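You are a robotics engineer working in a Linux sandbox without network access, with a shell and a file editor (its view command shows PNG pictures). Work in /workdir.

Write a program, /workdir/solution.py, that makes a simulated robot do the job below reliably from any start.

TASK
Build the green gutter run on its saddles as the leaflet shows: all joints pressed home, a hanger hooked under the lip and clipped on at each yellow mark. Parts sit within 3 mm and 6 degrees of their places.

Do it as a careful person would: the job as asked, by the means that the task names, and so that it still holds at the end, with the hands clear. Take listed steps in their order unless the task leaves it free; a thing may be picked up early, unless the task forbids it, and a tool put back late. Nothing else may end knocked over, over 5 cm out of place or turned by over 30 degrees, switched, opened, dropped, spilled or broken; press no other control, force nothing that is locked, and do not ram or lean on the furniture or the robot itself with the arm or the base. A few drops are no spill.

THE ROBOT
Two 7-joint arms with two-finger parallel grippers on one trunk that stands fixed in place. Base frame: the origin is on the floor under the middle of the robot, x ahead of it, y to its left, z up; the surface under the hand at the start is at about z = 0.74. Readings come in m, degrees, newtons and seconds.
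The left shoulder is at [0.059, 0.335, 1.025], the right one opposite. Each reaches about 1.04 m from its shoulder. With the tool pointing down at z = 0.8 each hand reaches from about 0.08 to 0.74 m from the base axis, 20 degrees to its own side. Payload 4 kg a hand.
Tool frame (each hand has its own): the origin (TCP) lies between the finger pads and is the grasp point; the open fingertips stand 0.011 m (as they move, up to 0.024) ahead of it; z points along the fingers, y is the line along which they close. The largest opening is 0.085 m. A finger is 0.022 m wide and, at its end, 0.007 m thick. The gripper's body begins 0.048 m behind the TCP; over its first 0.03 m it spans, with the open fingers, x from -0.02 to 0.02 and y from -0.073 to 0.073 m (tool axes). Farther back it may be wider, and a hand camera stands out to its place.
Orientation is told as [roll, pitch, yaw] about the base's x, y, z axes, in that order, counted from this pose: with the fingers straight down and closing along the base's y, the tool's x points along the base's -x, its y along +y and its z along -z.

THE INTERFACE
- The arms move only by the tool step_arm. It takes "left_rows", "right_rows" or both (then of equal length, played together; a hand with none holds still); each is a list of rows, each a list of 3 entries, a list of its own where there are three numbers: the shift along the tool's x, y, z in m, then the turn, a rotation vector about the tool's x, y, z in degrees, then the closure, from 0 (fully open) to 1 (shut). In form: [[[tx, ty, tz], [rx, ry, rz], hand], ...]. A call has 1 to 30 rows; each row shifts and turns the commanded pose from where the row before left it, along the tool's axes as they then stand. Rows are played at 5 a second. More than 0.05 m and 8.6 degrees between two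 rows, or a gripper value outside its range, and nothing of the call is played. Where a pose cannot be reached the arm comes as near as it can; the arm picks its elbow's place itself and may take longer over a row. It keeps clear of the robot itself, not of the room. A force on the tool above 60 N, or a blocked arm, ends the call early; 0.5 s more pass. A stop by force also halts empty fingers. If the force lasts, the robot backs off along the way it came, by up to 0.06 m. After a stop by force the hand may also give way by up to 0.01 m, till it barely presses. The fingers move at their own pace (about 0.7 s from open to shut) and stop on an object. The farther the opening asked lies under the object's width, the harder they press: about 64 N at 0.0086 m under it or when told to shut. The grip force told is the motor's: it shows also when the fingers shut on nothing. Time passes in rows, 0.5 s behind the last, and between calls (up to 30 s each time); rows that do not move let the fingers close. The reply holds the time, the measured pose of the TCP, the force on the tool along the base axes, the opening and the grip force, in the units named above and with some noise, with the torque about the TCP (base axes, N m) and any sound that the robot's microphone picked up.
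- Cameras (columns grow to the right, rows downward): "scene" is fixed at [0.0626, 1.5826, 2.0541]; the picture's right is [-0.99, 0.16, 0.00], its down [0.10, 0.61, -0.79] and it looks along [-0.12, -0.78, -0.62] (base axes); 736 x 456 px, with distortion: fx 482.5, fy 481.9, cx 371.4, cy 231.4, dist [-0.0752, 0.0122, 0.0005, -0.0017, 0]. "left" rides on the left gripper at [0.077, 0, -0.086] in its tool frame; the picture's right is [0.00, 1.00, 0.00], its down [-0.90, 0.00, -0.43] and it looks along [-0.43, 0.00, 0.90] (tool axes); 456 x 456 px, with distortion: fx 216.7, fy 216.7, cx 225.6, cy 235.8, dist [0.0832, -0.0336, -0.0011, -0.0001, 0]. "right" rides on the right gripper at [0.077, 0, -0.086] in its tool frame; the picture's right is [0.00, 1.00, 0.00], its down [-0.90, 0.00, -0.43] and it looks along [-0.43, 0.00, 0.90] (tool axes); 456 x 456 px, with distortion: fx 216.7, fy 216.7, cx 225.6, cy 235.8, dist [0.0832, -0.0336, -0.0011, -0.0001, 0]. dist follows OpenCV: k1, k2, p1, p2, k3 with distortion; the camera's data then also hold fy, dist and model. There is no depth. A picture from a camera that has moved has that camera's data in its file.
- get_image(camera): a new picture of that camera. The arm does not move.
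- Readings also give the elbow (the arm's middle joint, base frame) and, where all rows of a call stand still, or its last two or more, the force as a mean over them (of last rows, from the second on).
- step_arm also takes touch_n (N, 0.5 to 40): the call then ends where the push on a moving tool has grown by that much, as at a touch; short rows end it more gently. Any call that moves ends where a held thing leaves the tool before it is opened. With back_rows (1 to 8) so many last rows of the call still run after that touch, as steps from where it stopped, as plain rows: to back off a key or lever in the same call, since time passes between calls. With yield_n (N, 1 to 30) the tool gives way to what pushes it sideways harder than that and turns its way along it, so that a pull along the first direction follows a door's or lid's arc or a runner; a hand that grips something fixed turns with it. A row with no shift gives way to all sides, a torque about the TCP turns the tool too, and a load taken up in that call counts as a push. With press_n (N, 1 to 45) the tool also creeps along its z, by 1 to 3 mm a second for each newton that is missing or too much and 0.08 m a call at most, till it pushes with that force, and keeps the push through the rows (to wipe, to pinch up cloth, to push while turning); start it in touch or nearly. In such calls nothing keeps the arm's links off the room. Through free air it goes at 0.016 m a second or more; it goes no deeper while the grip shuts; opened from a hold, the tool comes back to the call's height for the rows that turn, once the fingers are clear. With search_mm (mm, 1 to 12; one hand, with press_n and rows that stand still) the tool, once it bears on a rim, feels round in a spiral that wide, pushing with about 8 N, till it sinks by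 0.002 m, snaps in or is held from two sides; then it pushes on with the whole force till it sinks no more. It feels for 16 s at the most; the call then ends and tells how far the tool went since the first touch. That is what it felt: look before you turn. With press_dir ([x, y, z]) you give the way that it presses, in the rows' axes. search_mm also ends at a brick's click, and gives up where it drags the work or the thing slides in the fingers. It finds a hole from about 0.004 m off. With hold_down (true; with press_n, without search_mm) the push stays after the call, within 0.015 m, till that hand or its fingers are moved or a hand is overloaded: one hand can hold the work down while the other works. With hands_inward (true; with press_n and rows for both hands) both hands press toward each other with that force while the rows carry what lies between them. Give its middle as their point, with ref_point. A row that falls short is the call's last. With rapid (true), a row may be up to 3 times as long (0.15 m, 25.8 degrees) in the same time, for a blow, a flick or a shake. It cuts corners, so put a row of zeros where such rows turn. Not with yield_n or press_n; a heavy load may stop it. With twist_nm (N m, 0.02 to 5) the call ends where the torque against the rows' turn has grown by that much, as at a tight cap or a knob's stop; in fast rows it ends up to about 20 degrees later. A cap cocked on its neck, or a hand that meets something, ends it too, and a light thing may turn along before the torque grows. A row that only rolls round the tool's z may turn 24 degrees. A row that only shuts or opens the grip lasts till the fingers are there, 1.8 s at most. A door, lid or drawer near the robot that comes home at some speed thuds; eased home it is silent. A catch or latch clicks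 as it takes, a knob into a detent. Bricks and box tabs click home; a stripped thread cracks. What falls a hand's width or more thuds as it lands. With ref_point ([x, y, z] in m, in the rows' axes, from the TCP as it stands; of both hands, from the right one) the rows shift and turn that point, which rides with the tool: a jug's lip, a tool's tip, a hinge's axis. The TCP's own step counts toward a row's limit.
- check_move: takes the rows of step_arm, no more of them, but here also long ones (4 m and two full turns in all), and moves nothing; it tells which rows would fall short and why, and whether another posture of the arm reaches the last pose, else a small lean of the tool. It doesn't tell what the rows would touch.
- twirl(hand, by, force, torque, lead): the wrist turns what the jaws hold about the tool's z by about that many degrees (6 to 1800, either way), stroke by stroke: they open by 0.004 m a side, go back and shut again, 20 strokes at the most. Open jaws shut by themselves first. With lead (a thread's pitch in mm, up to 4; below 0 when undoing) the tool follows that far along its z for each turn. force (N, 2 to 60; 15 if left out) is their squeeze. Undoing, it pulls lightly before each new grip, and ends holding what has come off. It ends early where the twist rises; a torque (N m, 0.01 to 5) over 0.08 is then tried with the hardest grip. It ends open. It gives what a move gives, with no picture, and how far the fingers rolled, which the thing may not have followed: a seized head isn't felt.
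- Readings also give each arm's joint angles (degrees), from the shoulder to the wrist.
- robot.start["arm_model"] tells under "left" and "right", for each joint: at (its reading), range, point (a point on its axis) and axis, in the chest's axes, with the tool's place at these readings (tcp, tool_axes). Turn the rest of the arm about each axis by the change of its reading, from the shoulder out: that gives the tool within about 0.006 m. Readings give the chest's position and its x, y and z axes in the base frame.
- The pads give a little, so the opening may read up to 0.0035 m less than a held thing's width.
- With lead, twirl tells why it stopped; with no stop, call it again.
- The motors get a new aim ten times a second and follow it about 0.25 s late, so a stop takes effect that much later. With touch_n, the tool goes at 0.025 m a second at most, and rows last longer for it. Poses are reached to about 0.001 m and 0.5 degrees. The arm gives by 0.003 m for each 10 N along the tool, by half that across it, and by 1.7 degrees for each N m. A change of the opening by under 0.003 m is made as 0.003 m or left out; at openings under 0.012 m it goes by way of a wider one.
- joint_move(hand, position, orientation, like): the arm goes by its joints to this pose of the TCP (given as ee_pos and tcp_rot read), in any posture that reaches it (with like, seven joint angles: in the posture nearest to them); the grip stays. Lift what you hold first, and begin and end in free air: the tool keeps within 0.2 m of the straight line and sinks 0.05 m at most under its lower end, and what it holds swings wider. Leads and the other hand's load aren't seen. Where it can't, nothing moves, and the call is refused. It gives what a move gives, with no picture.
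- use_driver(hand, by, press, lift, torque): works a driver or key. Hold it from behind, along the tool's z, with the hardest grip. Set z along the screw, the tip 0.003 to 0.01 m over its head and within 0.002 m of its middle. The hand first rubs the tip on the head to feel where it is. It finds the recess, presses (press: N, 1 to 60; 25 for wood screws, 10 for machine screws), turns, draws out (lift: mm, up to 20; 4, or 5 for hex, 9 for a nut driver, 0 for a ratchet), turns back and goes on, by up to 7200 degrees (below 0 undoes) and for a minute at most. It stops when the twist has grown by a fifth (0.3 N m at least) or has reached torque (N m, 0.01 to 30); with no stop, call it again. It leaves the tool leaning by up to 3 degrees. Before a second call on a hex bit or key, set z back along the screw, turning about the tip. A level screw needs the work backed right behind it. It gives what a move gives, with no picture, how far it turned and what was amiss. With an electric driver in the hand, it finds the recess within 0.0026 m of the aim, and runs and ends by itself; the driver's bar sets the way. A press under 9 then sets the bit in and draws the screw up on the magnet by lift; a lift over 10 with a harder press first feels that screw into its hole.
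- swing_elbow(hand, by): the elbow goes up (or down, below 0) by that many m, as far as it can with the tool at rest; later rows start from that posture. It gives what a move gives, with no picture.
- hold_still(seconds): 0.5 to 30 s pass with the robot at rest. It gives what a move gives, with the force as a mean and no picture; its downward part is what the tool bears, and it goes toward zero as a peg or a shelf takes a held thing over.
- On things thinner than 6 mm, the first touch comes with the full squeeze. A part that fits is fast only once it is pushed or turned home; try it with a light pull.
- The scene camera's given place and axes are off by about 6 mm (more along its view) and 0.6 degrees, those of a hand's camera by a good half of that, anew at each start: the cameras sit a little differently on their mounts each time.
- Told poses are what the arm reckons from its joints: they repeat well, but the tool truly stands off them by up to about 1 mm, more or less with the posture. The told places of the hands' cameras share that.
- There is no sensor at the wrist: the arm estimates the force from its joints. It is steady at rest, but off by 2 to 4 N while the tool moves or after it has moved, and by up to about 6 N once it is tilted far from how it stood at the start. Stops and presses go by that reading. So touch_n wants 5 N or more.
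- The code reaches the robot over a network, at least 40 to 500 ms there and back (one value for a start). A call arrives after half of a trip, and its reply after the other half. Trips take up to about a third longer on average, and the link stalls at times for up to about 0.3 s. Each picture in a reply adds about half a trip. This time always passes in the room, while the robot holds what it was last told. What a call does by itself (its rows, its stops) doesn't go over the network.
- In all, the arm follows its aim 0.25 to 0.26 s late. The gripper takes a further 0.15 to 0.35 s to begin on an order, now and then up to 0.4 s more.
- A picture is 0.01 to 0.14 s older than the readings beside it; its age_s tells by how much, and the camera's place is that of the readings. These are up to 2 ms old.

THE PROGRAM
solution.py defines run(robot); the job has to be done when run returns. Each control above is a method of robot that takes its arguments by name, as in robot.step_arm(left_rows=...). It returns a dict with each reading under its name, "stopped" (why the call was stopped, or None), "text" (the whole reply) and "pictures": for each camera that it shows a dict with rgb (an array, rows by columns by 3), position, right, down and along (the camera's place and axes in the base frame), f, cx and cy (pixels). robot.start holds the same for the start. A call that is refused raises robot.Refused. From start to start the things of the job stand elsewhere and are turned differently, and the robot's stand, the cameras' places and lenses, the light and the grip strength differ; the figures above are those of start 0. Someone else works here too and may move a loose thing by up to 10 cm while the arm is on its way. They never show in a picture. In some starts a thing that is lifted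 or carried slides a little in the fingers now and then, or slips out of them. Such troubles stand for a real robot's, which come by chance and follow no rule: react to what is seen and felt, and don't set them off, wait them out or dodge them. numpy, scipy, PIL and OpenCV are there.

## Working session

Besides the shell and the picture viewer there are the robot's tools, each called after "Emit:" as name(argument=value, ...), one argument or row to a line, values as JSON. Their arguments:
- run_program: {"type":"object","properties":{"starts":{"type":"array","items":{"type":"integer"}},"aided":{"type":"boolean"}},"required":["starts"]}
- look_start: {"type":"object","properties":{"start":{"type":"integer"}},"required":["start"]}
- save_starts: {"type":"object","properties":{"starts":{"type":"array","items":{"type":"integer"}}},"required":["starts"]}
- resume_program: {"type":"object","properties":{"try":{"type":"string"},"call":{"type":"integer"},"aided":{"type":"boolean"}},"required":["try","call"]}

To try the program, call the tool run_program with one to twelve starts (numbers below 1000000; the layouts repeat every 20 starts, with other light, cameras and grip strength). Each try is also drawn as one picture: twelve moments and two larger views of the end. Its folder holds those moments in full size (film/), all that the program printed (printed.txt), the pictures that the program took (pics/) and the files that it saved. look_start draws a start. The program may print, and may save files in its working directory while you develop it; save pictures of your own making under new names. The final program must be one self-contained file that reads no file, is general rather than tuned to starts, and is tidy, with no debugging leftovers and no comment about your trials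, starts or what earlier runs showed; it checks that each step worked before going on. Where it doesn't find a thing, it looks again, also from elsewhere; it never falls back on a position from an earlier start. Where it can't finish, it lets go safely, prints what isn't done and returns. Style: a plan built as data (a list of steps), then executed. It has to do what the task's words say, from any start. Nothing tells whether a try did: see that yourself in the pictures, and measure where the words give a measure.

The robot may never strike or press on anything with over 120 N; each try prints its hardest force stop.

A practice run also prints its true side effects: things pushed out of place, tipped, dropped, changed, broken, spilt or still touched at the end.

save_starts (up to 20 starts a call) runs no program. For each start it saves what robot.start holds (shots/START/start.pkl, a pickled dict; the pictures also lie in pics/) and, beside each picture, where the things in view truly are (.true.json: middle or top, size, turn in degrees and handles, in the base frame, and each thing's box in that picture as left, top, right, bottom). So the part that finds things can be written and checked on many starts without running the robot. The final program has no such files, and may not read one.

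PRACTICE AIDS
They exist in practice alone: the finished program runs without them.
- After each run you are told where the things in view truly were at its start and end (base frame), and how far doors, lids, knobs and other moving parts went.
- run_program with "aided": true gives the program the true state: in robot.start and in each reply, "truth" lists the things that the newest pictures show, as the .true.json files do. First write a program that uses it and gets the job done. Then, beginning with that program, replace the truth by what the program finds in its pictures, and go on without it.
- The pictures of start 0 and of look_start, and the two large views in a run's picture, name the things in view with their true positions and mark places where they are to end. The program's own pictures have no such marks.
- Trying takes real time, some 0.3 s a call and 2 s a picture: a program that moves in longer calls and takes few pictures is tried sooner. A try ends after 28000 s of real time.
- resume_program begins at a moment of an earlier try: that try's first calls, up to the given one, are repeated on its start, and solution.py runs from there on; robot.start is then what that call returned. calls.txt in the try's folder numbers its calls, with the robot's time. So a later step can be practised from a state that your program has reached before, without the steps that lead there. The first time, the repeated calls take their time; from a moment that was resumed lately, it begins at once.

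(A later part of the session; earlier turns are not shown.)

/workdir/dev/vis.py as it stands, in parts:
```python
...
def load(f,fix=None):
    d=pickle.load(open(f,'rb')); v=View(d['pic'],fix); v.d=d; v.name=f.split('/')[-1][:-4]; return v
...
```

```bash
cd /workdir; ls; ls runs dev; cat dev/base.py
```

```text
dev
pics
runs
shots
solution.py
start0
tab.py
tab.txt
tab2.py
dev:
base.py
c1.py
e1.py
e10.py
e11.py
e2.py
e3.py
e4.py
e5.py
e6.py
e7.py
e8.py
e9.py
fix7.pkl
m1.py
m2.py
m3.py
mont.py
plane.py
vis.py

runs:
002_start1
003_start0
004_start7
005_start7
006_start7
007_start7
008_start7
009_start7
010_start7
011_start7
012_start7
013_start7
014_start7
015_start7
016_start7
017_start7
018_start7
019_start7
020_start7
import numpy as np, cv2, pickle
np.set_printoptions(suppress=True)
from scipy.spatial.transform import Rotation as Rot
R0=np.diag([-1.,1.,-1.])
def rpy(r=0,p=0,y=0): return Rot.from_euler('xyz',[r,p,y],degrees=True).as_matrix()@R0
def torpy(R): return Rot.from_matrix(R@R0).as_euler('xyz',degrees=True)
def rot(ax,deg):
    v={'x':[1,0,0],'y':[0,1,0],'z':[0,0,1]}[ax] if isinstance(ax,str) else ax
    return Rot.from_rotvec(np.array(v,float)*np.radians(deg)).as_matrix()
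CAM=np.array([0.077,0,-0.086]); CAMR=np.array([[0,-0.903,-0.43],[1,0,0],[0,-0.43,0.903]]); CAMR=Rot.from_matrix(CAMR).as_matrix()
class Bot:
    def __init__(s,robot):
        s.r=robot; s.last=robot.start; s.n=0
        s.grip={h:(1.0 if s.last[h+'_grasp_force']>5 else float(np.clip(1-s.last[h+'_gripper_width']/0.085,0,1))) for h in('left','right')}
    def pose(s,h): return np.array(s.last[h+'_ee_pos']),rpy(*s.last[h+'_tcp_rot'])
    def F(s,h): return np.array(s.last[h+'_wrist_force'])
    def show(s,h,tag=''):
        l=s.last; print(f"[{l['clock']:.1f}] {tag} {h} p{l[h+'_ee_pos']} r{l[h+'_tcp_rot']} F{l[h+'_wrist_force']} T{l[h+'_torque']} w{l[h+'_gripper_width']} g{l[h+'_grasp_force']} stop={l['stopped']}", s.extra())
    def extra(s):
        return ' | '.join(x for x in s.last['text'].split('\n') if not x.startswith(('clock','left_','right_','chest','pictures','left joints','right joints')))
    def rows(s,h,pts,v=0.04,w=8.0,start=None):
        p,R=start or s.pose(h); out=[]
        for q,Q in pts:
            q=p if q is None else np.array(q,float); Q=R if Q is None else Q
            rv=Rot.from_matrix(R.T@Q).as_rotvec()
            n=max(1,int(np.ceil(max(np.linalg.norm(q-p)/v,np.degrees(np.linalg.norm(rv))/w))))
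            for i in range(n):
                out.append([(R.T@(q-p)/n).tolist(),np.degrees(rv/n).tolist(),s.grip[h]])
                R=R@Rot.from_rotvec(rv/n).as_matrix()
            p=q
        return out
    def play(s,h,rows,**k):
        for i in range(0,len(rows),30):
            s.last=s.r.step_arm(**{h+'_rows':rows[i:i+30]},**k)
            if s.last['stopped']: break
        return s.last
    def go(s,h,p=None,R=None,v=0.04,w=8.0,tag='go',**k):
        s.play(h,s.rows(h,[(p,R)],v,w),**k); s.show(h,tag)
    def path(s,h,pts,v=0.04,w=8.0,tag='path',**k):
        s.play(h,s.rows(h,pts,v,w),**k); s.show(h,tag)
    def by(s,h,d,**k): s.go(h,s.pose(h)[0]+np.array(d),**k)
    def jaw(s,h,width,n=1):
        s.grip[h]=float(np.clip(1-width/0.085,0,1))
        s.play(h,[[[0,0,0],[0,0,0],s.grip[h]]]*n); s.show(h,'jaw')
    def still(s,h,n=3,tag='still',**k):
        s.play(h,[[[0,0,0],[0,0,0],s.grip[h]]]*n,**k); s.show(h,tag)
    def pic(s,c,name=None):
        r=s.r.get_image(camera=c); p=r['pictures'][c]
        if name: pickle.dump({'pic':p,'truth':r.get('truth'),'read':{k:v for k,v in r.items() if k not in('pictures','truth')}},open(name+'.pkl','wb'))
        s.truth=r.get('truth')
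        return p
    def look(s,h,target,dist,R,name=None):
        along=R@CAMR[:,2]
        p=np.array(target)-along*dist-R@CAM
        s.go(h,p,R,tag='look '+str(name)); return s.pic(h,name)
def tr(b,*names):
    for t in b.truth or []:
        if any(n in t['name'] for n in names): print('    ',t['name'],np.round((np.array(t['centre'])-G)*1000),t.get('yaw'),t.get('tilt'),t.get('foot_top_z'),t.get('now',''))
G=np.array([0.52,0.25,0.788])
def P(x,y,z): return G+np.array([x,y,z])/1000
def show(s,h,tag=''):
    l=s.last; print(f"[{l['clock']:.0f}] {tag} {h[0]} p{np.round((np.array(l[h+'_ee_pos'])-G)*1000,1)} r{l[h+'_tcp_rot']} F{l[h+'_wrist_force']} T{l[h+'_torque']} w{l[h+'_gripper_width']*1000:.1f} g{l[h+'_grasp_force']:.0f}", l['stopped'] or '', s.extra())
Bot.show=show
def home(b):
    for h,sg in(('left',1),('right',-1)):
        b.last=b.r.joint_move(hand=h,position=[0.45,sg*0.3,1.08],orientation=[0,0,180],like=[0,15,0,85,0,80,0]); print(b.last[h+'_joint angles'])
def two(b,dl,dr,rl=(0,0,0),rr=(0,0,0),n=1,still=2,**k):
    rows={}
    for h,d,r in(('left',dl,rl),('right',dr,rr)):
        R=b.pose(h)[1]
        rows[h+'_rows']=[[(R.T@np.array(d)/1000/n).tolist(),(R.T@np.array(r,float)/n).tolist(),b.grip[h]]]*n+[[[0,0,0],[0,0,0],b.grip[h]]]*still
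    b.last=b.r.step_arm(**rows,**k)
```

```bash
cd /workdir; cat dev/vis.py; cat dev/plane.py; cat dev/mont.py; ls runs/004_start7; cat dev/e11.py
```

```text
import numpy as np, cv2, pickle, glob
from scipy.spatial.transform import Rotation as Rot
from scipy.optimize import least_squares
from scipy.ndimage import map_coordinates
class View:
    def __init__(s,pic,fix=None):
        s.rgb=np.asarray(pic['rgb']); s.p0=np.array(pic['position'],float)
        s.R0=Rot.from_matrix(np.column_stack([pic['right'],pic['down'],pic['along']])).as_matrix()
        s.K=np.array([[pic['f'],0,pic['cx']],[0,pic.get('fy',pic['f']),pic['cy']],[0,0,1.]]); s.dist=np.array(pic.get('dist',np.zeros(5)),float)
        s.set(np.zeros(6) if fix is None else fix)
    def set(s,fix):
        s.p=s.p0+s.R0@fix[:3]; s.R=s.R0@Rot.from_rotvec(fix[3:6]).as_matrix()
        s.k=fix[6:9] if len(fix)>6 else np.zeros(3)
    def proj(s,X):
        c=(np.asarray(X)-s.p)@s.R; z=np.maximum(c[...,2],1e-3)
        x=c[...,0]/z;y=c[...,1]/z;r2=np.minimum(x*x+y*y,2.6);k1,k2,p1,p2,k3=s.dist
        g=1+r2*(k1+r2*(k2+r2*k3))
        u=x*g+2*p1*x*y+p2*(r2+2*x*x); v=y*g+p1*(r2+2*y*y)+2*p2*x*y
        return np.stack([u*s.K[0,0]*(1+s.k[0])+s.K[0,2]+s.k[1]*200,v*s.K[1,1]*(1+s.k[0])+s.K[1,2]+s.k[2]*200],-1)
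    def ray(s,uv):
        K=s.K.copy(); K[0,0]*=1+s.k[0];K[1,1]*=1+s.k[0];K[0,2]+=s.k[1]*200;K[1,2]+=s.k[2]*200
        n=cv2.undistortPointsIter(np.array(uv,float).reshape(-1,1,2),K,s.dist,None,None,(3,30,1e-9)).reshape(-1,2)
        return np.c_[n,np.ones(len(n))]@s.R.T
    def onplane(s,uv,z,ax=2):
        d=s.ray(uv); return s.p+d*((z-s.p[ax])/d[:,ax])[:,None]
    def sample(s,X,img=None,interp=cv2.INTER_LINEAR):
        uv=s.proj(X).astype(np.float32)
        return cv2.remap(s.rgb if img is None else img,uv[...,0],uv[...,1],interp)
def load(f,fix=None):
    d=pickle.load(open(f,'rb')); v=View(d['pic'],fix); v.d=d; v.name=f.split('/')[-1][:-4]; return v
def woodmask(rgb):
    f=cv2.GaussianBlur(rgb,(0,0),1).astype(np.float32)+1
    r,g,b=f[...,0],f[...,1],f[...,2]
    return ((r/b>1.22)&(r/g>1.0)&(r/g<1.5)&(g>45)).astype(np.uint8)
def calib(views,z,box,nk=6,verbose=True,fixz=True):
    xs=np.arange(box[0],box[1],0.001);ys=np.arange(box[2],box[3],0.001)
    fix=np.zeros(nk)
    for it,S in enumerate([10,4,2,2]):
        X=np.stack(list(np.meshgrid(xs,ys,indexing='ij'))+[np.full((len(xs),len(ys)),z)],-1)
        O=[]
        for v in views:
            v.set(fix); g=np.log(v.rgb.astype(np.float32).mean(2)+5)
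            o=v.sample(X,g); m=v.sample(X,woodmask(v.rgb)*255)>250
            d=X-v.p; m&=(-d[...,2]/np.linalg.norm(d,axis=-1)>0.55)
            o=cv2.GaussianBlur(o,(0,0),1.0)-cv2.GaussianBlur(o,(0,0),3.0)
            O.append((o,cv2.erode(m.astype(np.uint8),np.ones((41,41)),borderValue=0)))
        M=[];h=15
        for i in range(len(views)):
            gx,gy=np.gradient(O[i][0])
            for j in range(i):
                ok=(O[i][1]&O[j][1])
                for a in range(30,len(xs)-30,12):
                    for c in range(30,len(ys)-30,12):
                        if not ok[a,c]: continue
                        T=O[i][0][a-h:a+h+1,c-h:c+h+1]
                        r=cv2.matchTemplate(O[j][0][a-h-S:a+h+S+1,c-h-S:c+h+S+1],T,cv2.TM_CCOEFF_NORMED)
                        k=np.unravel_index(r.argmax(),r.shape)
                        if r[k]<0.7 or min(k)==0 or max(k)==2*S: continue
                        q=r[k[0]-1:k[0]+2,k[1]-1:k[1]+2].astype(float)
                        gr=np.array([q[2,1]-q[0,1],q[1,2]-q[1,0]])/2
                        H=-np.array([[q[2,1]+q[0,1]-2*q[1,1],(q[2,2]+q[0,0]-q[2,0]-q[0,2])/4],[0,q[1,2]+q[1,0]-2*q[1,1]]]);H[1,0]=H[0,1]
                        if np.linalg.eigvalsh(H)[0]<=1e-3: continue
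                        d=np.array(k)-S+np.linalg.solve(H,gr)
                        L=np.linalg.cholesky(H/np.trace(H)).T
                        M.append((i,j,views[i].proj(X[a,c]),views[j].proj(X[a,c]+np.r_[d*0.001,0]),L))
        I=np.array([m[0] for m in M]);J=np.array([m[1] for m in M]);U=np.array([m[2] for m in M]);V=np.array([m[3] for m in M]);L=np.array([m[4] for m in M])
        def res(x):
            A=np.zeros((len(M),3));B=A.copy()
            zz=z if fixz else x[-1]
            for k,v in enumerate(views):
                v.set(x[:nk])
                if (I==k).any(): A[I==k]=v.onplane(U[I==k],zz)
                if (J==k).any(): B[J==k]=v.onplane(V[J==k],zz)
            return np.r_[np.einsum('nij,nj->ni',L,(A-B)[:,:2]).ravel()*1000,x[:nk]*30]
        r=least_squares(res,np.r_[fix,z],loss='cauchy',f_scale=0.3 if it else 1.0,x_scale=0.001)
        fix=r.x[:nk]; z=r.x[-1]
        if verbose: print(it,len(M),np.round(fix*1000,2),round(z,4),'med',np.median(np.abs(r.fun)).round(3))
    for v in views: v.set(fix)
    return fix,z
from vis import *
def rect(v,O,U,W,ur,wr,s=6,step=10,lines=None,gain=1.0,label=None):
    """orthophoto on plane O+u*U+w*W, ranges in mm, w up"""
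    us=np.arange(ur[0],ur[1],1/s);ws=np.arange(wr[1],wr[0],-1/s)
    uu,ww=np.meshgrid(us,ws)
    X=np.array(O)+uu[...,None]*np.array(U)/1000+ww[...,None]*np.array(W)/1000
    im=v.sample(X,interp=cv2.INTER_CUBIC)[:,:,::-1]
    im=(255*(im/255.)**(1/gain)).astype(np.uint8).copy()
    ov=im.copy()
    for u in range(int(np.ceil(ur[0]/step))*step,ur[1],step):
        x=int(round((u-ur[0])*s)); cv2.line(ov,(x,0),(x,len(ws)),(0,255,255),1)
    for w in range(int(np.ceil(wr[0]/step))*step,wr[1],step):
        y=int(round((wr[1]-w)*s)); cv2.line(ov,(0,y),(len(us),y),(0,255,255),1)
    im=cv2.addWeighted(im,0.8,ov,0.2,0)
    for u in range(int(np.ceil(ur[0]/step))*step,ur[1],step): cv2.putText(im,str(u),(int((u-ur[0])*s)+1,len(ws)-3),0,0.38,(0,255,255),1)
    for w in range(int(np.ceil(wr[0]/step))*step,wr[1],step): cv2.putText(im,str(w),(1,int((wr[1]-w)*s)-2),0,0.38,(0,255,255),1)
    for l in lines or []:
        l=np.array(l,float); cv2.polylines(im,[np.round(np.c_[(l[:,0]-ur[0])*s,(wr[1]-l[:,1])*s]*16).astype(np.int32)],False,(0,0,255),1,cv2.LINE_AA,4)
    cv2.putText(im,label or v.name,(30,14),0,0.5,(255,255,255),1)
    return im
def tile(ims,cols,out='/workdir/pics/m.png'):
    h=max(i.shape[0] for i in ims);w=max(i.shape[1] for i in ims);rows=(len(ims)+cols-1)//cols
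    M=np.zeros((h*rows,w*cols,3),np.uint8)
    for k,i in enumerate(ims): M[k//cols*h:k//cols*h+i.shape[0],k%cols*w:k%cols*w+i.shape[1]]=i
    cv2.imwrite(out,M)
import sys,pickle,cv2,numpy as np,glob
# mont.py out scale cols rot files...
out,scale,cols,rot=sys.argv[1],float(sys.argv[2]),int(sys.argv[3]),int(sys.argv[4])
ims=[]
for f in sys.argv[5:]:
    im=pickle.load(open(f,'rb'))['pic']['rgb'][:,:,::-1] if f.endswith('pkl') else cv2.imread(f)
    im=np.ascontiguousarray(im)
    if rot: im=cv2.rotate(im,cv2.ROTATE_180)
    im=cv2.resize(im,None,fx=scale,fy=scale,interpolation=cv2.INTER_CUBIC)
    cv2.putText(im,f.split('/')[-1][:-4],(4,16),0,0.55,(0,255,255),1)
    ims.append(im)
h=max(i.shape[0] for i in ims);w=max(i.shape[1] for i in ims)
rows=(len(ims)+cols-1)//cols
M=np.zeros((h*rows,w*cols,3),np.uint8)
for k,i in enumerate(ims): M[k//cols*h:k//cols*h+i.shape[0],k%cols*w:k%cols*w+i.shape[1]]=i
cv2.imwrite(out,M)
calls.txt
film.png
h_s0.pkl
h_s1.pkl
h_top.pkl
j_top.pkl
j_y90.pkl
j_y90b.pkl
l_end.pkl
l_end2.pkl
l_top.pkl
lc_top.pkl
leaf.pkl
o_s1.pkl
o_s2.pkl
printed.txt
rc_in.pkl
rc_in2.pkl
rc_out.pkl
rc_top.pkl
s_end0.pkl
s_end1.pkl
sad_top.pkl
solution.py
w_s.pkl
w_top.pkl
def run(robot):
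    b=Bot(robot)
    b.go('right',P(63,-90,160),rpy(0,45,270)); b.jaw('right',0.03)
    b.go('right',P(63,-90,72),v=0.02); b.jaw('right',0)
    b.go('left',P(52,273,120),rpy(0,0,180)); b.jaw('left',0.02)
    b.go('left',P(52,273,-36+60),v=0.02); b.jaw('left',0)
    b.pic('left','a1'); tr(b,'left-hand','long')
    b.path('left',[(P(52,273,55),None),(P(50.5,185,55),None)],v=0.02)
    b.pic('left','a2'); tr(b,'left-hand','long')
    b.go('left',P(50.5,168,55),v=0.004)
    for i in range(18):
        two(b,(0,-2.5,0),(0,2*(i>1),0)); b.show('left',f'push{i}')
        if i%6==3: b.show('right'); b.pic('right',f'b{i}'); tr(b,'left-hand','long')
        if abs(b.F('right')[1])>53 or 'snap' in b.last['text'] or b.last['stopped']: break
    b.pic('left','a4'); tr(b,'left-hand','long')
```

```bash
cd /workdir; python dev/mont.py pics/m.png 2.2 1 0 runs/004_start7/leaf.pkl; python - <<'E'
import json
d=json.load(open('/workdir/shots/7/pics/000_scene.true.json')) if False else None
import glob
print(glob.glob('/workdir/shots/7/*'),glob.glob('/workdir/shots/7/pics/*'))
E
```

```text
['/workdir/shots/7/start.pkl', '/workdir/shots/7/pics'] ['/workdir/shots/7/pics/000_scene.png', '/workdir/shots/7/pics/000_left.json', '/workdir/shots/7/pics/000_left.png', '/workdir/shots/7/pics/000_scene.json', '/workdir/shots/7/pics/000_scene.true.json', '/workdir/shots/7/pics/000_right.true.json', '/workdir/shots/7/pics/000_right.png', '/workdir/shots/7/pics/000_left.true.json', '/workdir/shots/7/pics/000_right.json']
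```

View /workdir/pics/m.png

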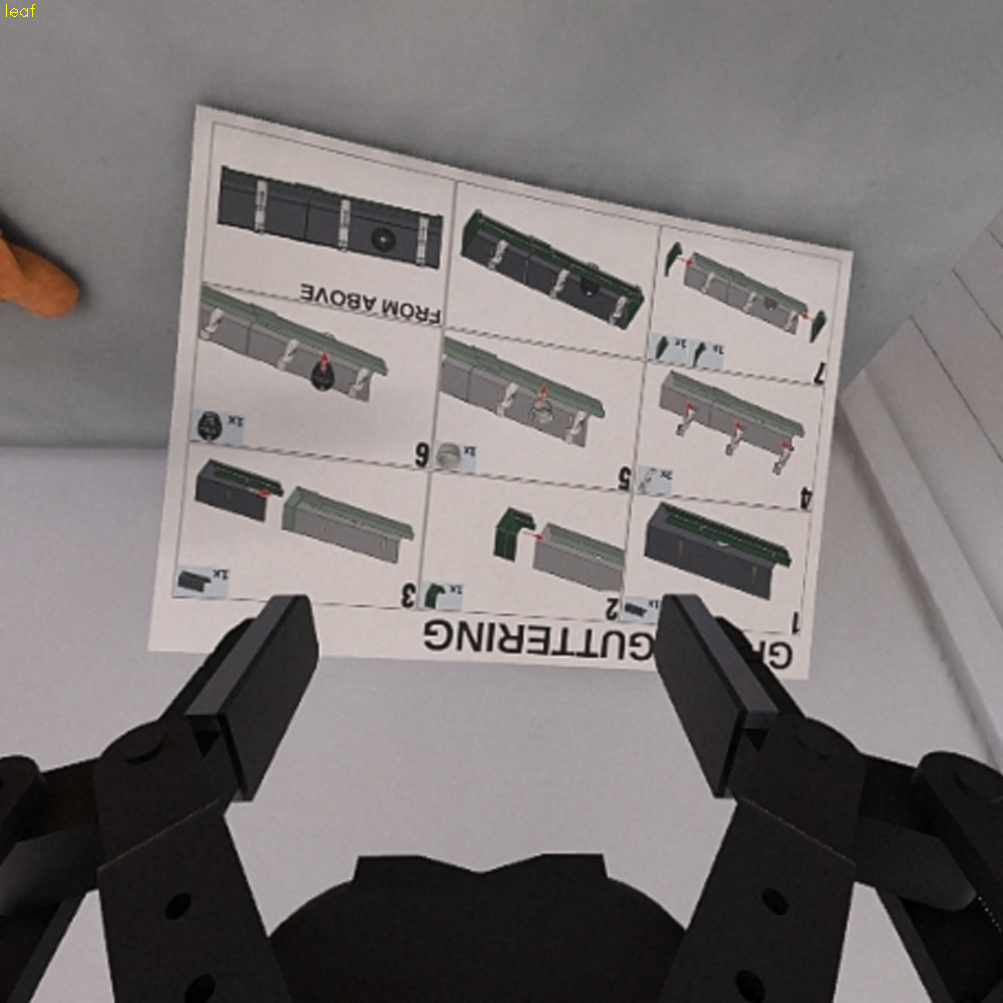

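View /workdir/start0/pics/000_scene.png

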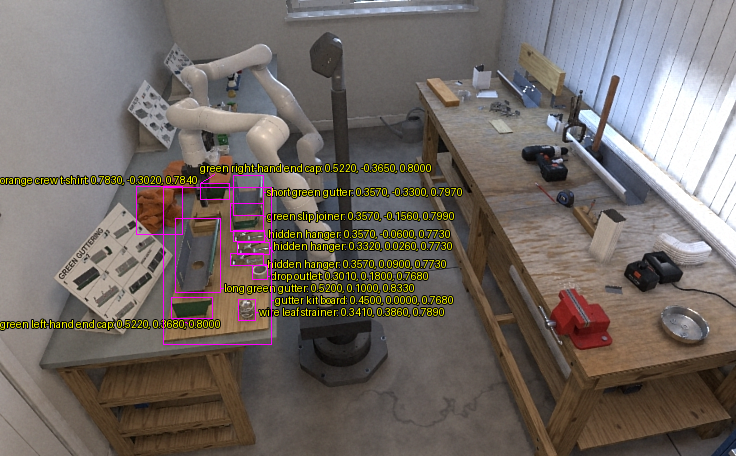

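```bash
cd /workdir; python - <<'E'
import pickle,cv2,numpy as np
im=pickle.load(open('runs/004_start7/leaf.pkl','rb'))['pic']['rgb'][:,:,::-1]
im=cv2.rotate(np.ascontiguousarray(im),cv2.ROTATE_180)
c=im[150:410,60:390]
c=cv2.resize(c,None,fx=4.5,fy=4.5,interpolation=cv2.INTER_LANCZOS4)
c=(255*(c/255.)**0.7).astype(np.uint8)
cv2.imwrite('pics/m.png',c)
E
cat shots/7/pics/000_scene.true.json | head -c 5000; tail -30 runs/017_start7/printed.txt | cut -c1-220
```

```text
{"time_s": 0.0, "things": [{"name": "long green gutter", "centre": [0.52, 0.25, 0.833], "size": [0.32, 0.128, 0.09], "yaw": -90.0, "tilt": 0, "foot_top_z": [0.788, 0.878], "box": [504, 93, 564, 150]}, {"name": "hidden hanger", "centre": [0.357, 0.24, 0.773], "size": [0.022, 0.126, 0.042], "yaw": -90.0, "tilt": 1, "foot_top_z": [0.751, 0.794], "box": [492, 135, 515, 150]}, {"name": "hidden hanger", "centre": [0.357, 0.165, 0.773], "size": [0.022, 0.126, 0.042], "yaw": -90.0, "tilt": 1, "foot_top_z": [0.751, 0.794], "box": [500, 145, 524, 159]}, {"name": "hidden hanger", "centre": [0.357, 0.09, 0.773], "size": [0.022, 0.126, 0.042], "yaw": -90.0, "tilt": 1, "foot_top_z": [0.751, 0.794], "box": [509, 155, 533, 169]}, {"name": "wire leaf strainer", "centre": [0.346, 0.547, 0.789], "size": [0.056, 0.056, 0.075], "yaw": 92.0, "tilt": 0, "foot_top_z": [0.752, 0.827], "box": [464, 97, 475, 111]}, {"name": "green slip joiner", "centre": [0.357, -0.006, 0.799], "size": [0.137, 0.095, 0.06], "yaw": 0.0, "tilt": 90, "foot_top_z": [0.752, 0.847], "box": [522, 157, 554, 184]}, {"name": "short green gutter", "centre": [0.357, -0.18, 0.797], "size": [0.128, 0.09, 0.19], "yaw": 0.0, "tilt": 90, "foot_top_z": [0.752, 0.842], "box": [537, 173, 587, 218]}, {"name": "green left-hand end cap", "centre": [0.522, 0.518, 0.8], "size":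 [0.137, 0.095, 0.015], "yaw": -180.0, "tilt": 92, "foot_top_z": [0.752, 0.848], "box": [504, 85, 511, 99]}, {"name": "green right-hand end cap", "centre": [0.522, -0.215, 0.8], "size": [0.137, 0.095, 0.015], "yaw": 0.0, "tilt": 90, "foot_top_z": [0.752, 0.847], "box": [583, 179, 605, 199]}, {"name": "drop outlet", "centre": [0.354, 0.314, 0.768], "size": [0.058, 0.058, 0.033], "yaw": 157.0, "tilt": 0, "foot_top_z": [0.752, 0.785], "box": [491, 127, 501, 139]}, {"name": "clip", "centre": [0.42, 0.09, 0.774], "moves": "turns", "axis": [0.0, -1.0, 0.0], "pivot": [0.42, 0.09, 0.782], "now": -6.0, "shut_open": [-6.0, 25.0]}, {"name": "gutter kit board", "centre": [0.45, 0.15, 0.768], "size": [0.9, 0.36, 0.057], "yaw": -90.0, "tilt": 0, "foot_top_z": [0.74, 0.797], "box": [462, 94, 614, 229]}, {"name": "orange crew t-shirt", "centre": [0.783, -0.152, 0.784], "corners": [[0.698, -0.052, 0.742], [0.72, -0.228, 0.801], [0.873, -0.223, 0.743], [0.848, -0.005, 0.747]], "top_z": 0.884, "own_corners": [[0.877, -0.144, 0.743], [0.773, -0.171, 0.742], [0.864, -0.023, 0.752], [0.852, -0.212, 0.741]], "lies_open": 0.12, "neck": [0.673, -0.12, 0.744], "box": [598, 150, 643, 187]}]}[59] push0 r p[  71.5 -186.5   79. ] r[-0.7, 44.2, -88.4] F[-3.1, -38.6, -3.1] T[0.71, 0.2, 0.37] w2.8 g46  
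     long green gutter [ 2.  1. 45.] -89.0 0 [0.788, 0.878] 
     green slip joiner [   4. -162.   41.] 2.0 90 [0.781, 0.876] 
[61] push1 r p[  69.6 -186.1   81.7] r[-0.5, 43.7, -89.2] F[1.7, -36.2, -4.1] T[0.32, 0.51, 0.71] w3.2 g46  
     long green gutter [ 2.  1. 46.] -90.0 1 [0.787, 0.881] 
     green slip joiner [   3. -161.   43.] 1.0 89 [0.783, 0.879] 
[62] push2 r p[  68.8 -186.2   81.7] r[-0.5, 43.5, -90.4] F[1.4, -37.5, -2.1] T[0.24, 0.46, 0.94] w3.2 g46  
     long green gutter [ 2.  1. 46.] -90.0 1 [0.788, 0.88] 
     green slip joiner [   3. -161.   43.] 1.0 89 [0.782, 0.879] 
[64] push3 r p[  68.2 -186.1   81.8] r[-0.5, 43.5, -91.4] F[-1.2, -38.3, -3.6] T[0.5, 0.21, 0.94] w3.6 g47  
     long green gutter [ 2.  2. 46.] -90.0 1 [0.788, 0.88] 
     green slip joiner [   2. -160.   43.] 0.0 89 [0.782, 0.879] 
[65] push4 r p[  67.4 -186.1   82. ] r[-0.4, 43.5, -92.5] F[-0.8, -35.3, -4.4] T[0.16, 0.31, 1.13] w4.0 g47  
     long green gutter [ 2.  2. 46.] -90.0 1 [0.788, 0.88] 
     green slip joiner [   1. -160.   43.] 0.0 89 [0.782, 0.879] 
[66] push5 r p[  69.2 -185.4   82. ] r[-0.5, 43.4, -92.8] F[-0.6, -40.4, -3.1] T[0.43, 0.39, 1.23] w4.4 g48  
     long green gutter [ 3.  2. 46.] -90.0 1 [0.788, 0.88] 
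     green slip joiner [   3. -160.   43.] 0.0 89 [0.782, 0.88] 
[68] push6 r p[  69.2 -185.4   82.1] r[-0.5, 43.4, -92.9] F[-1.9, -44.2, -2.9] T[0.49, 0.38, 1.24] w4.4 g48  
     long green gutter [ 3.  2. 46.] -90.0 1 [0.788, 0.88] 
     green slip joiner [   3. -160.   43.] 0.0 89 [0.782, 0.88] 
[68]  l p[65.7 41.9 66.4] r[-0.3, 43.1, 90.6] F[-1.0, 41.8, 5.0] T[0.18, 0.1, -0.62] w2.4 g46  
```

View /workdir/pics/m.png

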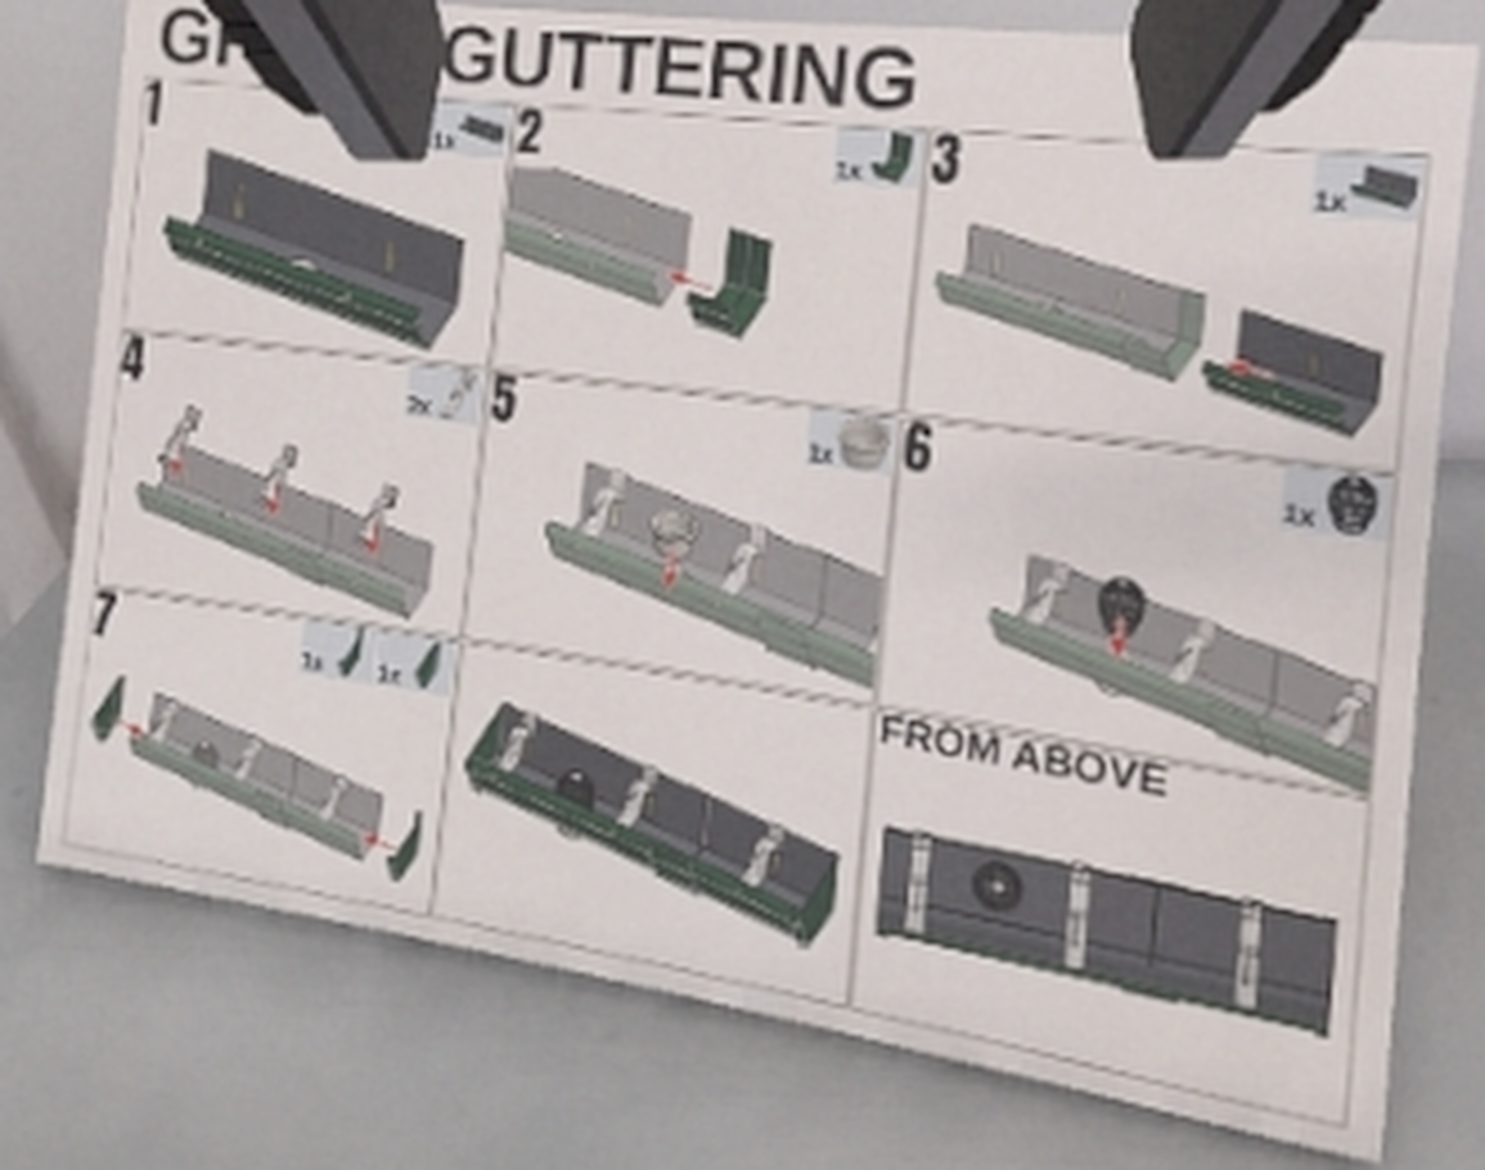

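```bash
cd /workdir; cut -c1-170 runs/018_start7/printed.txt | tail -42; echo; cut -c1-170 runs/020_start7/printed.txt | tail -36
```

```text
[20] go r p[ 63.3 -89.5 161.4] r[-0.1, 45.3, -90.3] F[0.5, -1.4, -1.9] T[0.51, 0.04, 0.0] w85.2 g0  
[22] jaw r p[ 63.1 -89.5 161.5] r[-0.1, 45.4, -90.3] F[0.2, -1.8, -1.3] T[0.48, 0.01, -0.03] w30.4 g0  
[23] go r p[ 63.2 -90.7  71.6] r[-0.2, 45.4, -90.3] F[-0.5, -1.4, -2.9] T[0.35, 0.05, -0.09] w30.4 g0  
[25] jaw r p[ 63.3 -90.7  71.8] r[0.0, 45.4, -90.2] F[0.1, -2.7, -2.7] T[0.34, -0.07, -0.12] w2.4 g47  
[28] go l p[  2.5 273.7 119.8] r[-0.1, 0.2, 179.9] F[0.8, -0.2, 0.3] T[0.18, 0.29, 0.11] w85.2 g0  
[30] jaw l p[  2.6 273.7 119.7] r[-0.1, 0.2, 179.9] F[0.1, -0.6, -0.6] T[0.22, 0.13, 0.12] w20.0 g0  
[32] go l p[  1.9 274.3  24.3] r[-0.1, 0.1, 179.9] F[0.2, -0.2, 1.0] T[0.07, 0.08, 0.1] w20.0 g0  
[33] jaw l p[  2.  272.9  24.9] r[0.1, 0.2, 180.0] F[0.3, -2.3, 0.9] T[-0.1, 0.17, 0.28] w2.4 g46  
     long green gutter [ 1.  1. 45.] -90.0 0 [0.788, 0.878] 
     green left-hand end cap [  2. 267.  12.] -180.0 90 [0.752, 0.847] 
[35] path l p[  0.3 186.6  55.4] r[-0.2, 0.2, 179.9] F[0.6, 1.8, -0.1] T[-0.26, 0.16, -0.03] w2.4 g47  
     long green gutter [ 1.  0. 45.] -90.0 0 [0.788, 0.878] 
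     green left-hand end cap [  0. 180.  42.] 180.0 90 [0.783, 0.878] 
[37] go l p[  0.8 167.4  53.9] r[-0.1, 0.2, 179.9] F[1.5, 1.0, -0.6] T[-0.15, 0.5, 0.14] w2.4 g46  
[38] push0 l p[  1.  165.   55.6] r[-0.1, 0.3, 179.9] F[1.9, 0.5, 2.4] T[-0.11, 0.32, 0.01] w2.4 g46  
[39] push1 l p[  0.6 162.8  55.5] r[-0.1, 0.2, 179.9] F[1.6, 3.2, 2.2] T[-0.29, 0.27, 0.0] w2.4 g46  
[39]  r p[ 63.3 -91.   71.7] r[-0.1, 45.4, -90.2] F[0.5, -1.6, -0.2] T[-0.11, 0.12, -0.2] w2.4 g46  
     long green gutter [ 0.  0. 45.] -90.0 0 [0.788, 0.878] 
     green left-hand end cap [  0. 157.  43.] 180.0 90 [0.783, 0.878] 
[40] push2 l p[  0.3 162.5  55.5] r[-0.2, 0.2, -179.9] F[1.8, 6.3, 2.0] T[-0.27, 0.3, 0.08] w2.4 g46  
[42] push3 l p[1.000e-01 1.624e+02 5.550e+01] r[-0.3, 0.2, -179.7] F[1.5, 8.4, 1.6] T[-0.25, 0.28, 0.11] w2.4 g46  
[43] push4 l p[-1.00e-01  1.62e+02  5.56e+01] r[-0.4, 0.2, -179.5] F[0.4, 12.0, 2.0] T[-0.26, 0.27, 0.17] w2.4 g46  
[44] push5 l p[ -0.3 161.8  55.6] r[-0.5, 0.2, -179.4] F[0.2, 15.1, 1.9] T[-0.23, 0.26, 0.2] w2.4 g46  
[44]  r p[ 65.7 -90.7  71.4] r[0.0, 45.3, -89.7] F[-0.9, -15.9, -0.6] T[0.74, 0.08, 0.19] w2.4 g47  
     long green gutter [ 2. -1. 45.] -89.0 0 [0.788, 0.878] 
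     green left-hand end cap [  0. 156.  43.] -179.0 90 [0.783, 0.878] 
[45] push6 l p[ -0.2 161.5  55.6] r[-0.7, 0.2, -179.3] F[0.2, 18.0, 1.8] T[-0.21, 0.27, 0.13] w2.4 g46  
[46] push7 l p[ -0.8 160.6  56.1] r[-0.6, 0.2, -179.2] F[1.5, 19.3, 2.3] T[-0.19, 0.41, 0.19] w2.4 g46  heard: snap
     long green gutter [ 1. -1. 45.] -89.0 0 [0.788, 0.878] 
     green left-hand end cap [ -1. 155.  43.] -179.0 90 [0.784, 0.879] 

[20] go r p[ 63.3 -89.5 161.4] r[-0.1, 45.3, -90.3] F[0.5, -1.4, -1.9] T[0.51, 0.04, 0.0] w85.2 g0  
[22] jaw r p[ 63.1 -89.5 161.5] r[-0.1, 45.4, -90.3] F[0.2, -1.8, -1.3] T[0.48, 0.01, -0.03] w30.4 g0  
[23] go r p[ 63.2 -90.7  71.6] r[-0.2, 45.4, -90.3] F[-0.5, -1.4, -2.9] T[0.35, 0.05, -0.09] w30.4 g0  
[25] jaw r p[ 63.3 -90.7  71.8] r[0.0, 45.4, -90.2] F[0.1, -2.7, -2.7] T[0.34, -0.07, -0.12] w2.4 g47  
[28] go l p[ 53.3 271.9 121.2] r[-0.2, 0.2, 179.9] F[0.4, 0.1, -0.1] T[0.16, 0.2, 0.05] w85.2 g0  
[30] jaw l p[ 52.8 273.5 120.4] r[-0.1, 0.2, 180.0] F[1.1, -1.3, -0.8] T[0.34, 0.22, 0.08] w20.0 g0  
[32] go l p[ 51.6 272.8  24. ] r[-0.2, 0.2, 179.9] F[0.6, 0.2, 0.8] T[0.05, 0.12, 0.11] w20.0 g0  
[33] jaw l p[ 51.3 272.7  23.8] r[-0.1, 0.1, 180.0] F[0.4, 0.0, 1.0] T[0.07, 0.15, 0.1] w2.4 g46  
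     long green gutter [ 1.  1. 45.] -90.0 0 [0.788, 0.878] 
     green left-hand end cap [  2. 266.  12.] 180.0 90 [0.752, 0.847] 
[35] path l p[ 50.5 185.2  54.8] r[-0.2, 0.2, 179.9] F[0.8, 0.7, 0.0] T[-0.06, 0.4, 0.2] w2.4 g46  
     long green gutter [ 1.  1. 45.] -90.0 0 [0.788, 0.878] 
     green left-hand end cap [  1. 179.  43.] 180.0 90 [0.783, 0.878] 
[36] go l p[ 50.4 170.1  55.1] r[-0.1, 0.2, 180.0] F[1.2, 5.2, -0.7] T[-0.24, 0.38, 0.19] w2.4 g46  
[38] push0 l p[ 50.2 168.4  55.2] r[-0.1, 0.2, 180.0] F[0.6, 5.6, -1.3] T[0.02, 0.2, 0.1] w2.4 g46  
[39] push1 l p[ 50.6 167.6  55. ] r[-0.1, 0.3, -180.0] F[0.2, 6.6, -0.2] T[-0.11, 0.21, 0.06] w2.4 g45  
[40] push2 l p[ 50.7 167.2  55.2] r[-0.1, 0.3, -179.8] F[-0.1, 10.6, -1.2] T[-0.29, 0.16, 0.03] w2.4 g46  
[41] push3 l p[ 50.3 167.2  55.1] r[-0.1, 0.3, -179.6] F[0.6, 13.1, -1.0] T[-0.36, 0.24, 0.07] w2.4 g46  
[41]  r p[ 65.2 -93.9  71.7] r[-0.1, 45.2, -90.1] F[0.3, -14.5, -1.0] T[0.72, 0.23, -0.06] w2.4 g47  
     long green gutter [ 2. -3. 45.] -90.0 0 [0.788, 0.878] 
     green left-hand end cap [  1. 160.  43.] -179.0 90 [0.784, 0.879] 
[42] push4 l p[ 50.2 166.6  55.2] r[-0.1, 0.3, -179.5] F[0.5, 15.4, -1.5] T[-0.36, 0.2, 0.09] w2.4 g46  
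[44] push5 l p[ 50.6 166.4  55.2] r[-0.1, 0.3, -179.3] F[-0.2, 18.7, -1.1] T[-0.41, 0.11, 0.07] w2.4 g46  
[45] push6 l p[ 50.1 166.1  55.3] r[-0.1, 0.3, -179.2] F[0.4, 21.0, -0.9] T[-0.46, 0.16, 0.08] w2.4 g46  
[46] push7 l p[ 50.6 165.6  55.5] r[0.0, 0.3, -179.0] F[0.8, 24.5, -1.4] T[-0.61, 0.25, 0.13] w2.8 g46  
[47] push8 l p[ 49.7 161.   55.6] r[-0.6, 0.5, -179.4] F[0.4, 21.2, -0.8] T[-0.19, 0.13, -0.15] w2.4 g46  heard: snap
     long green gutter [ 3. -1. 46.] -90.0 1 [0.788, 0.879] 
     green left-hand end cap [  1. 155.  44.] -180.0 90 [0.784, 0.88] 
```

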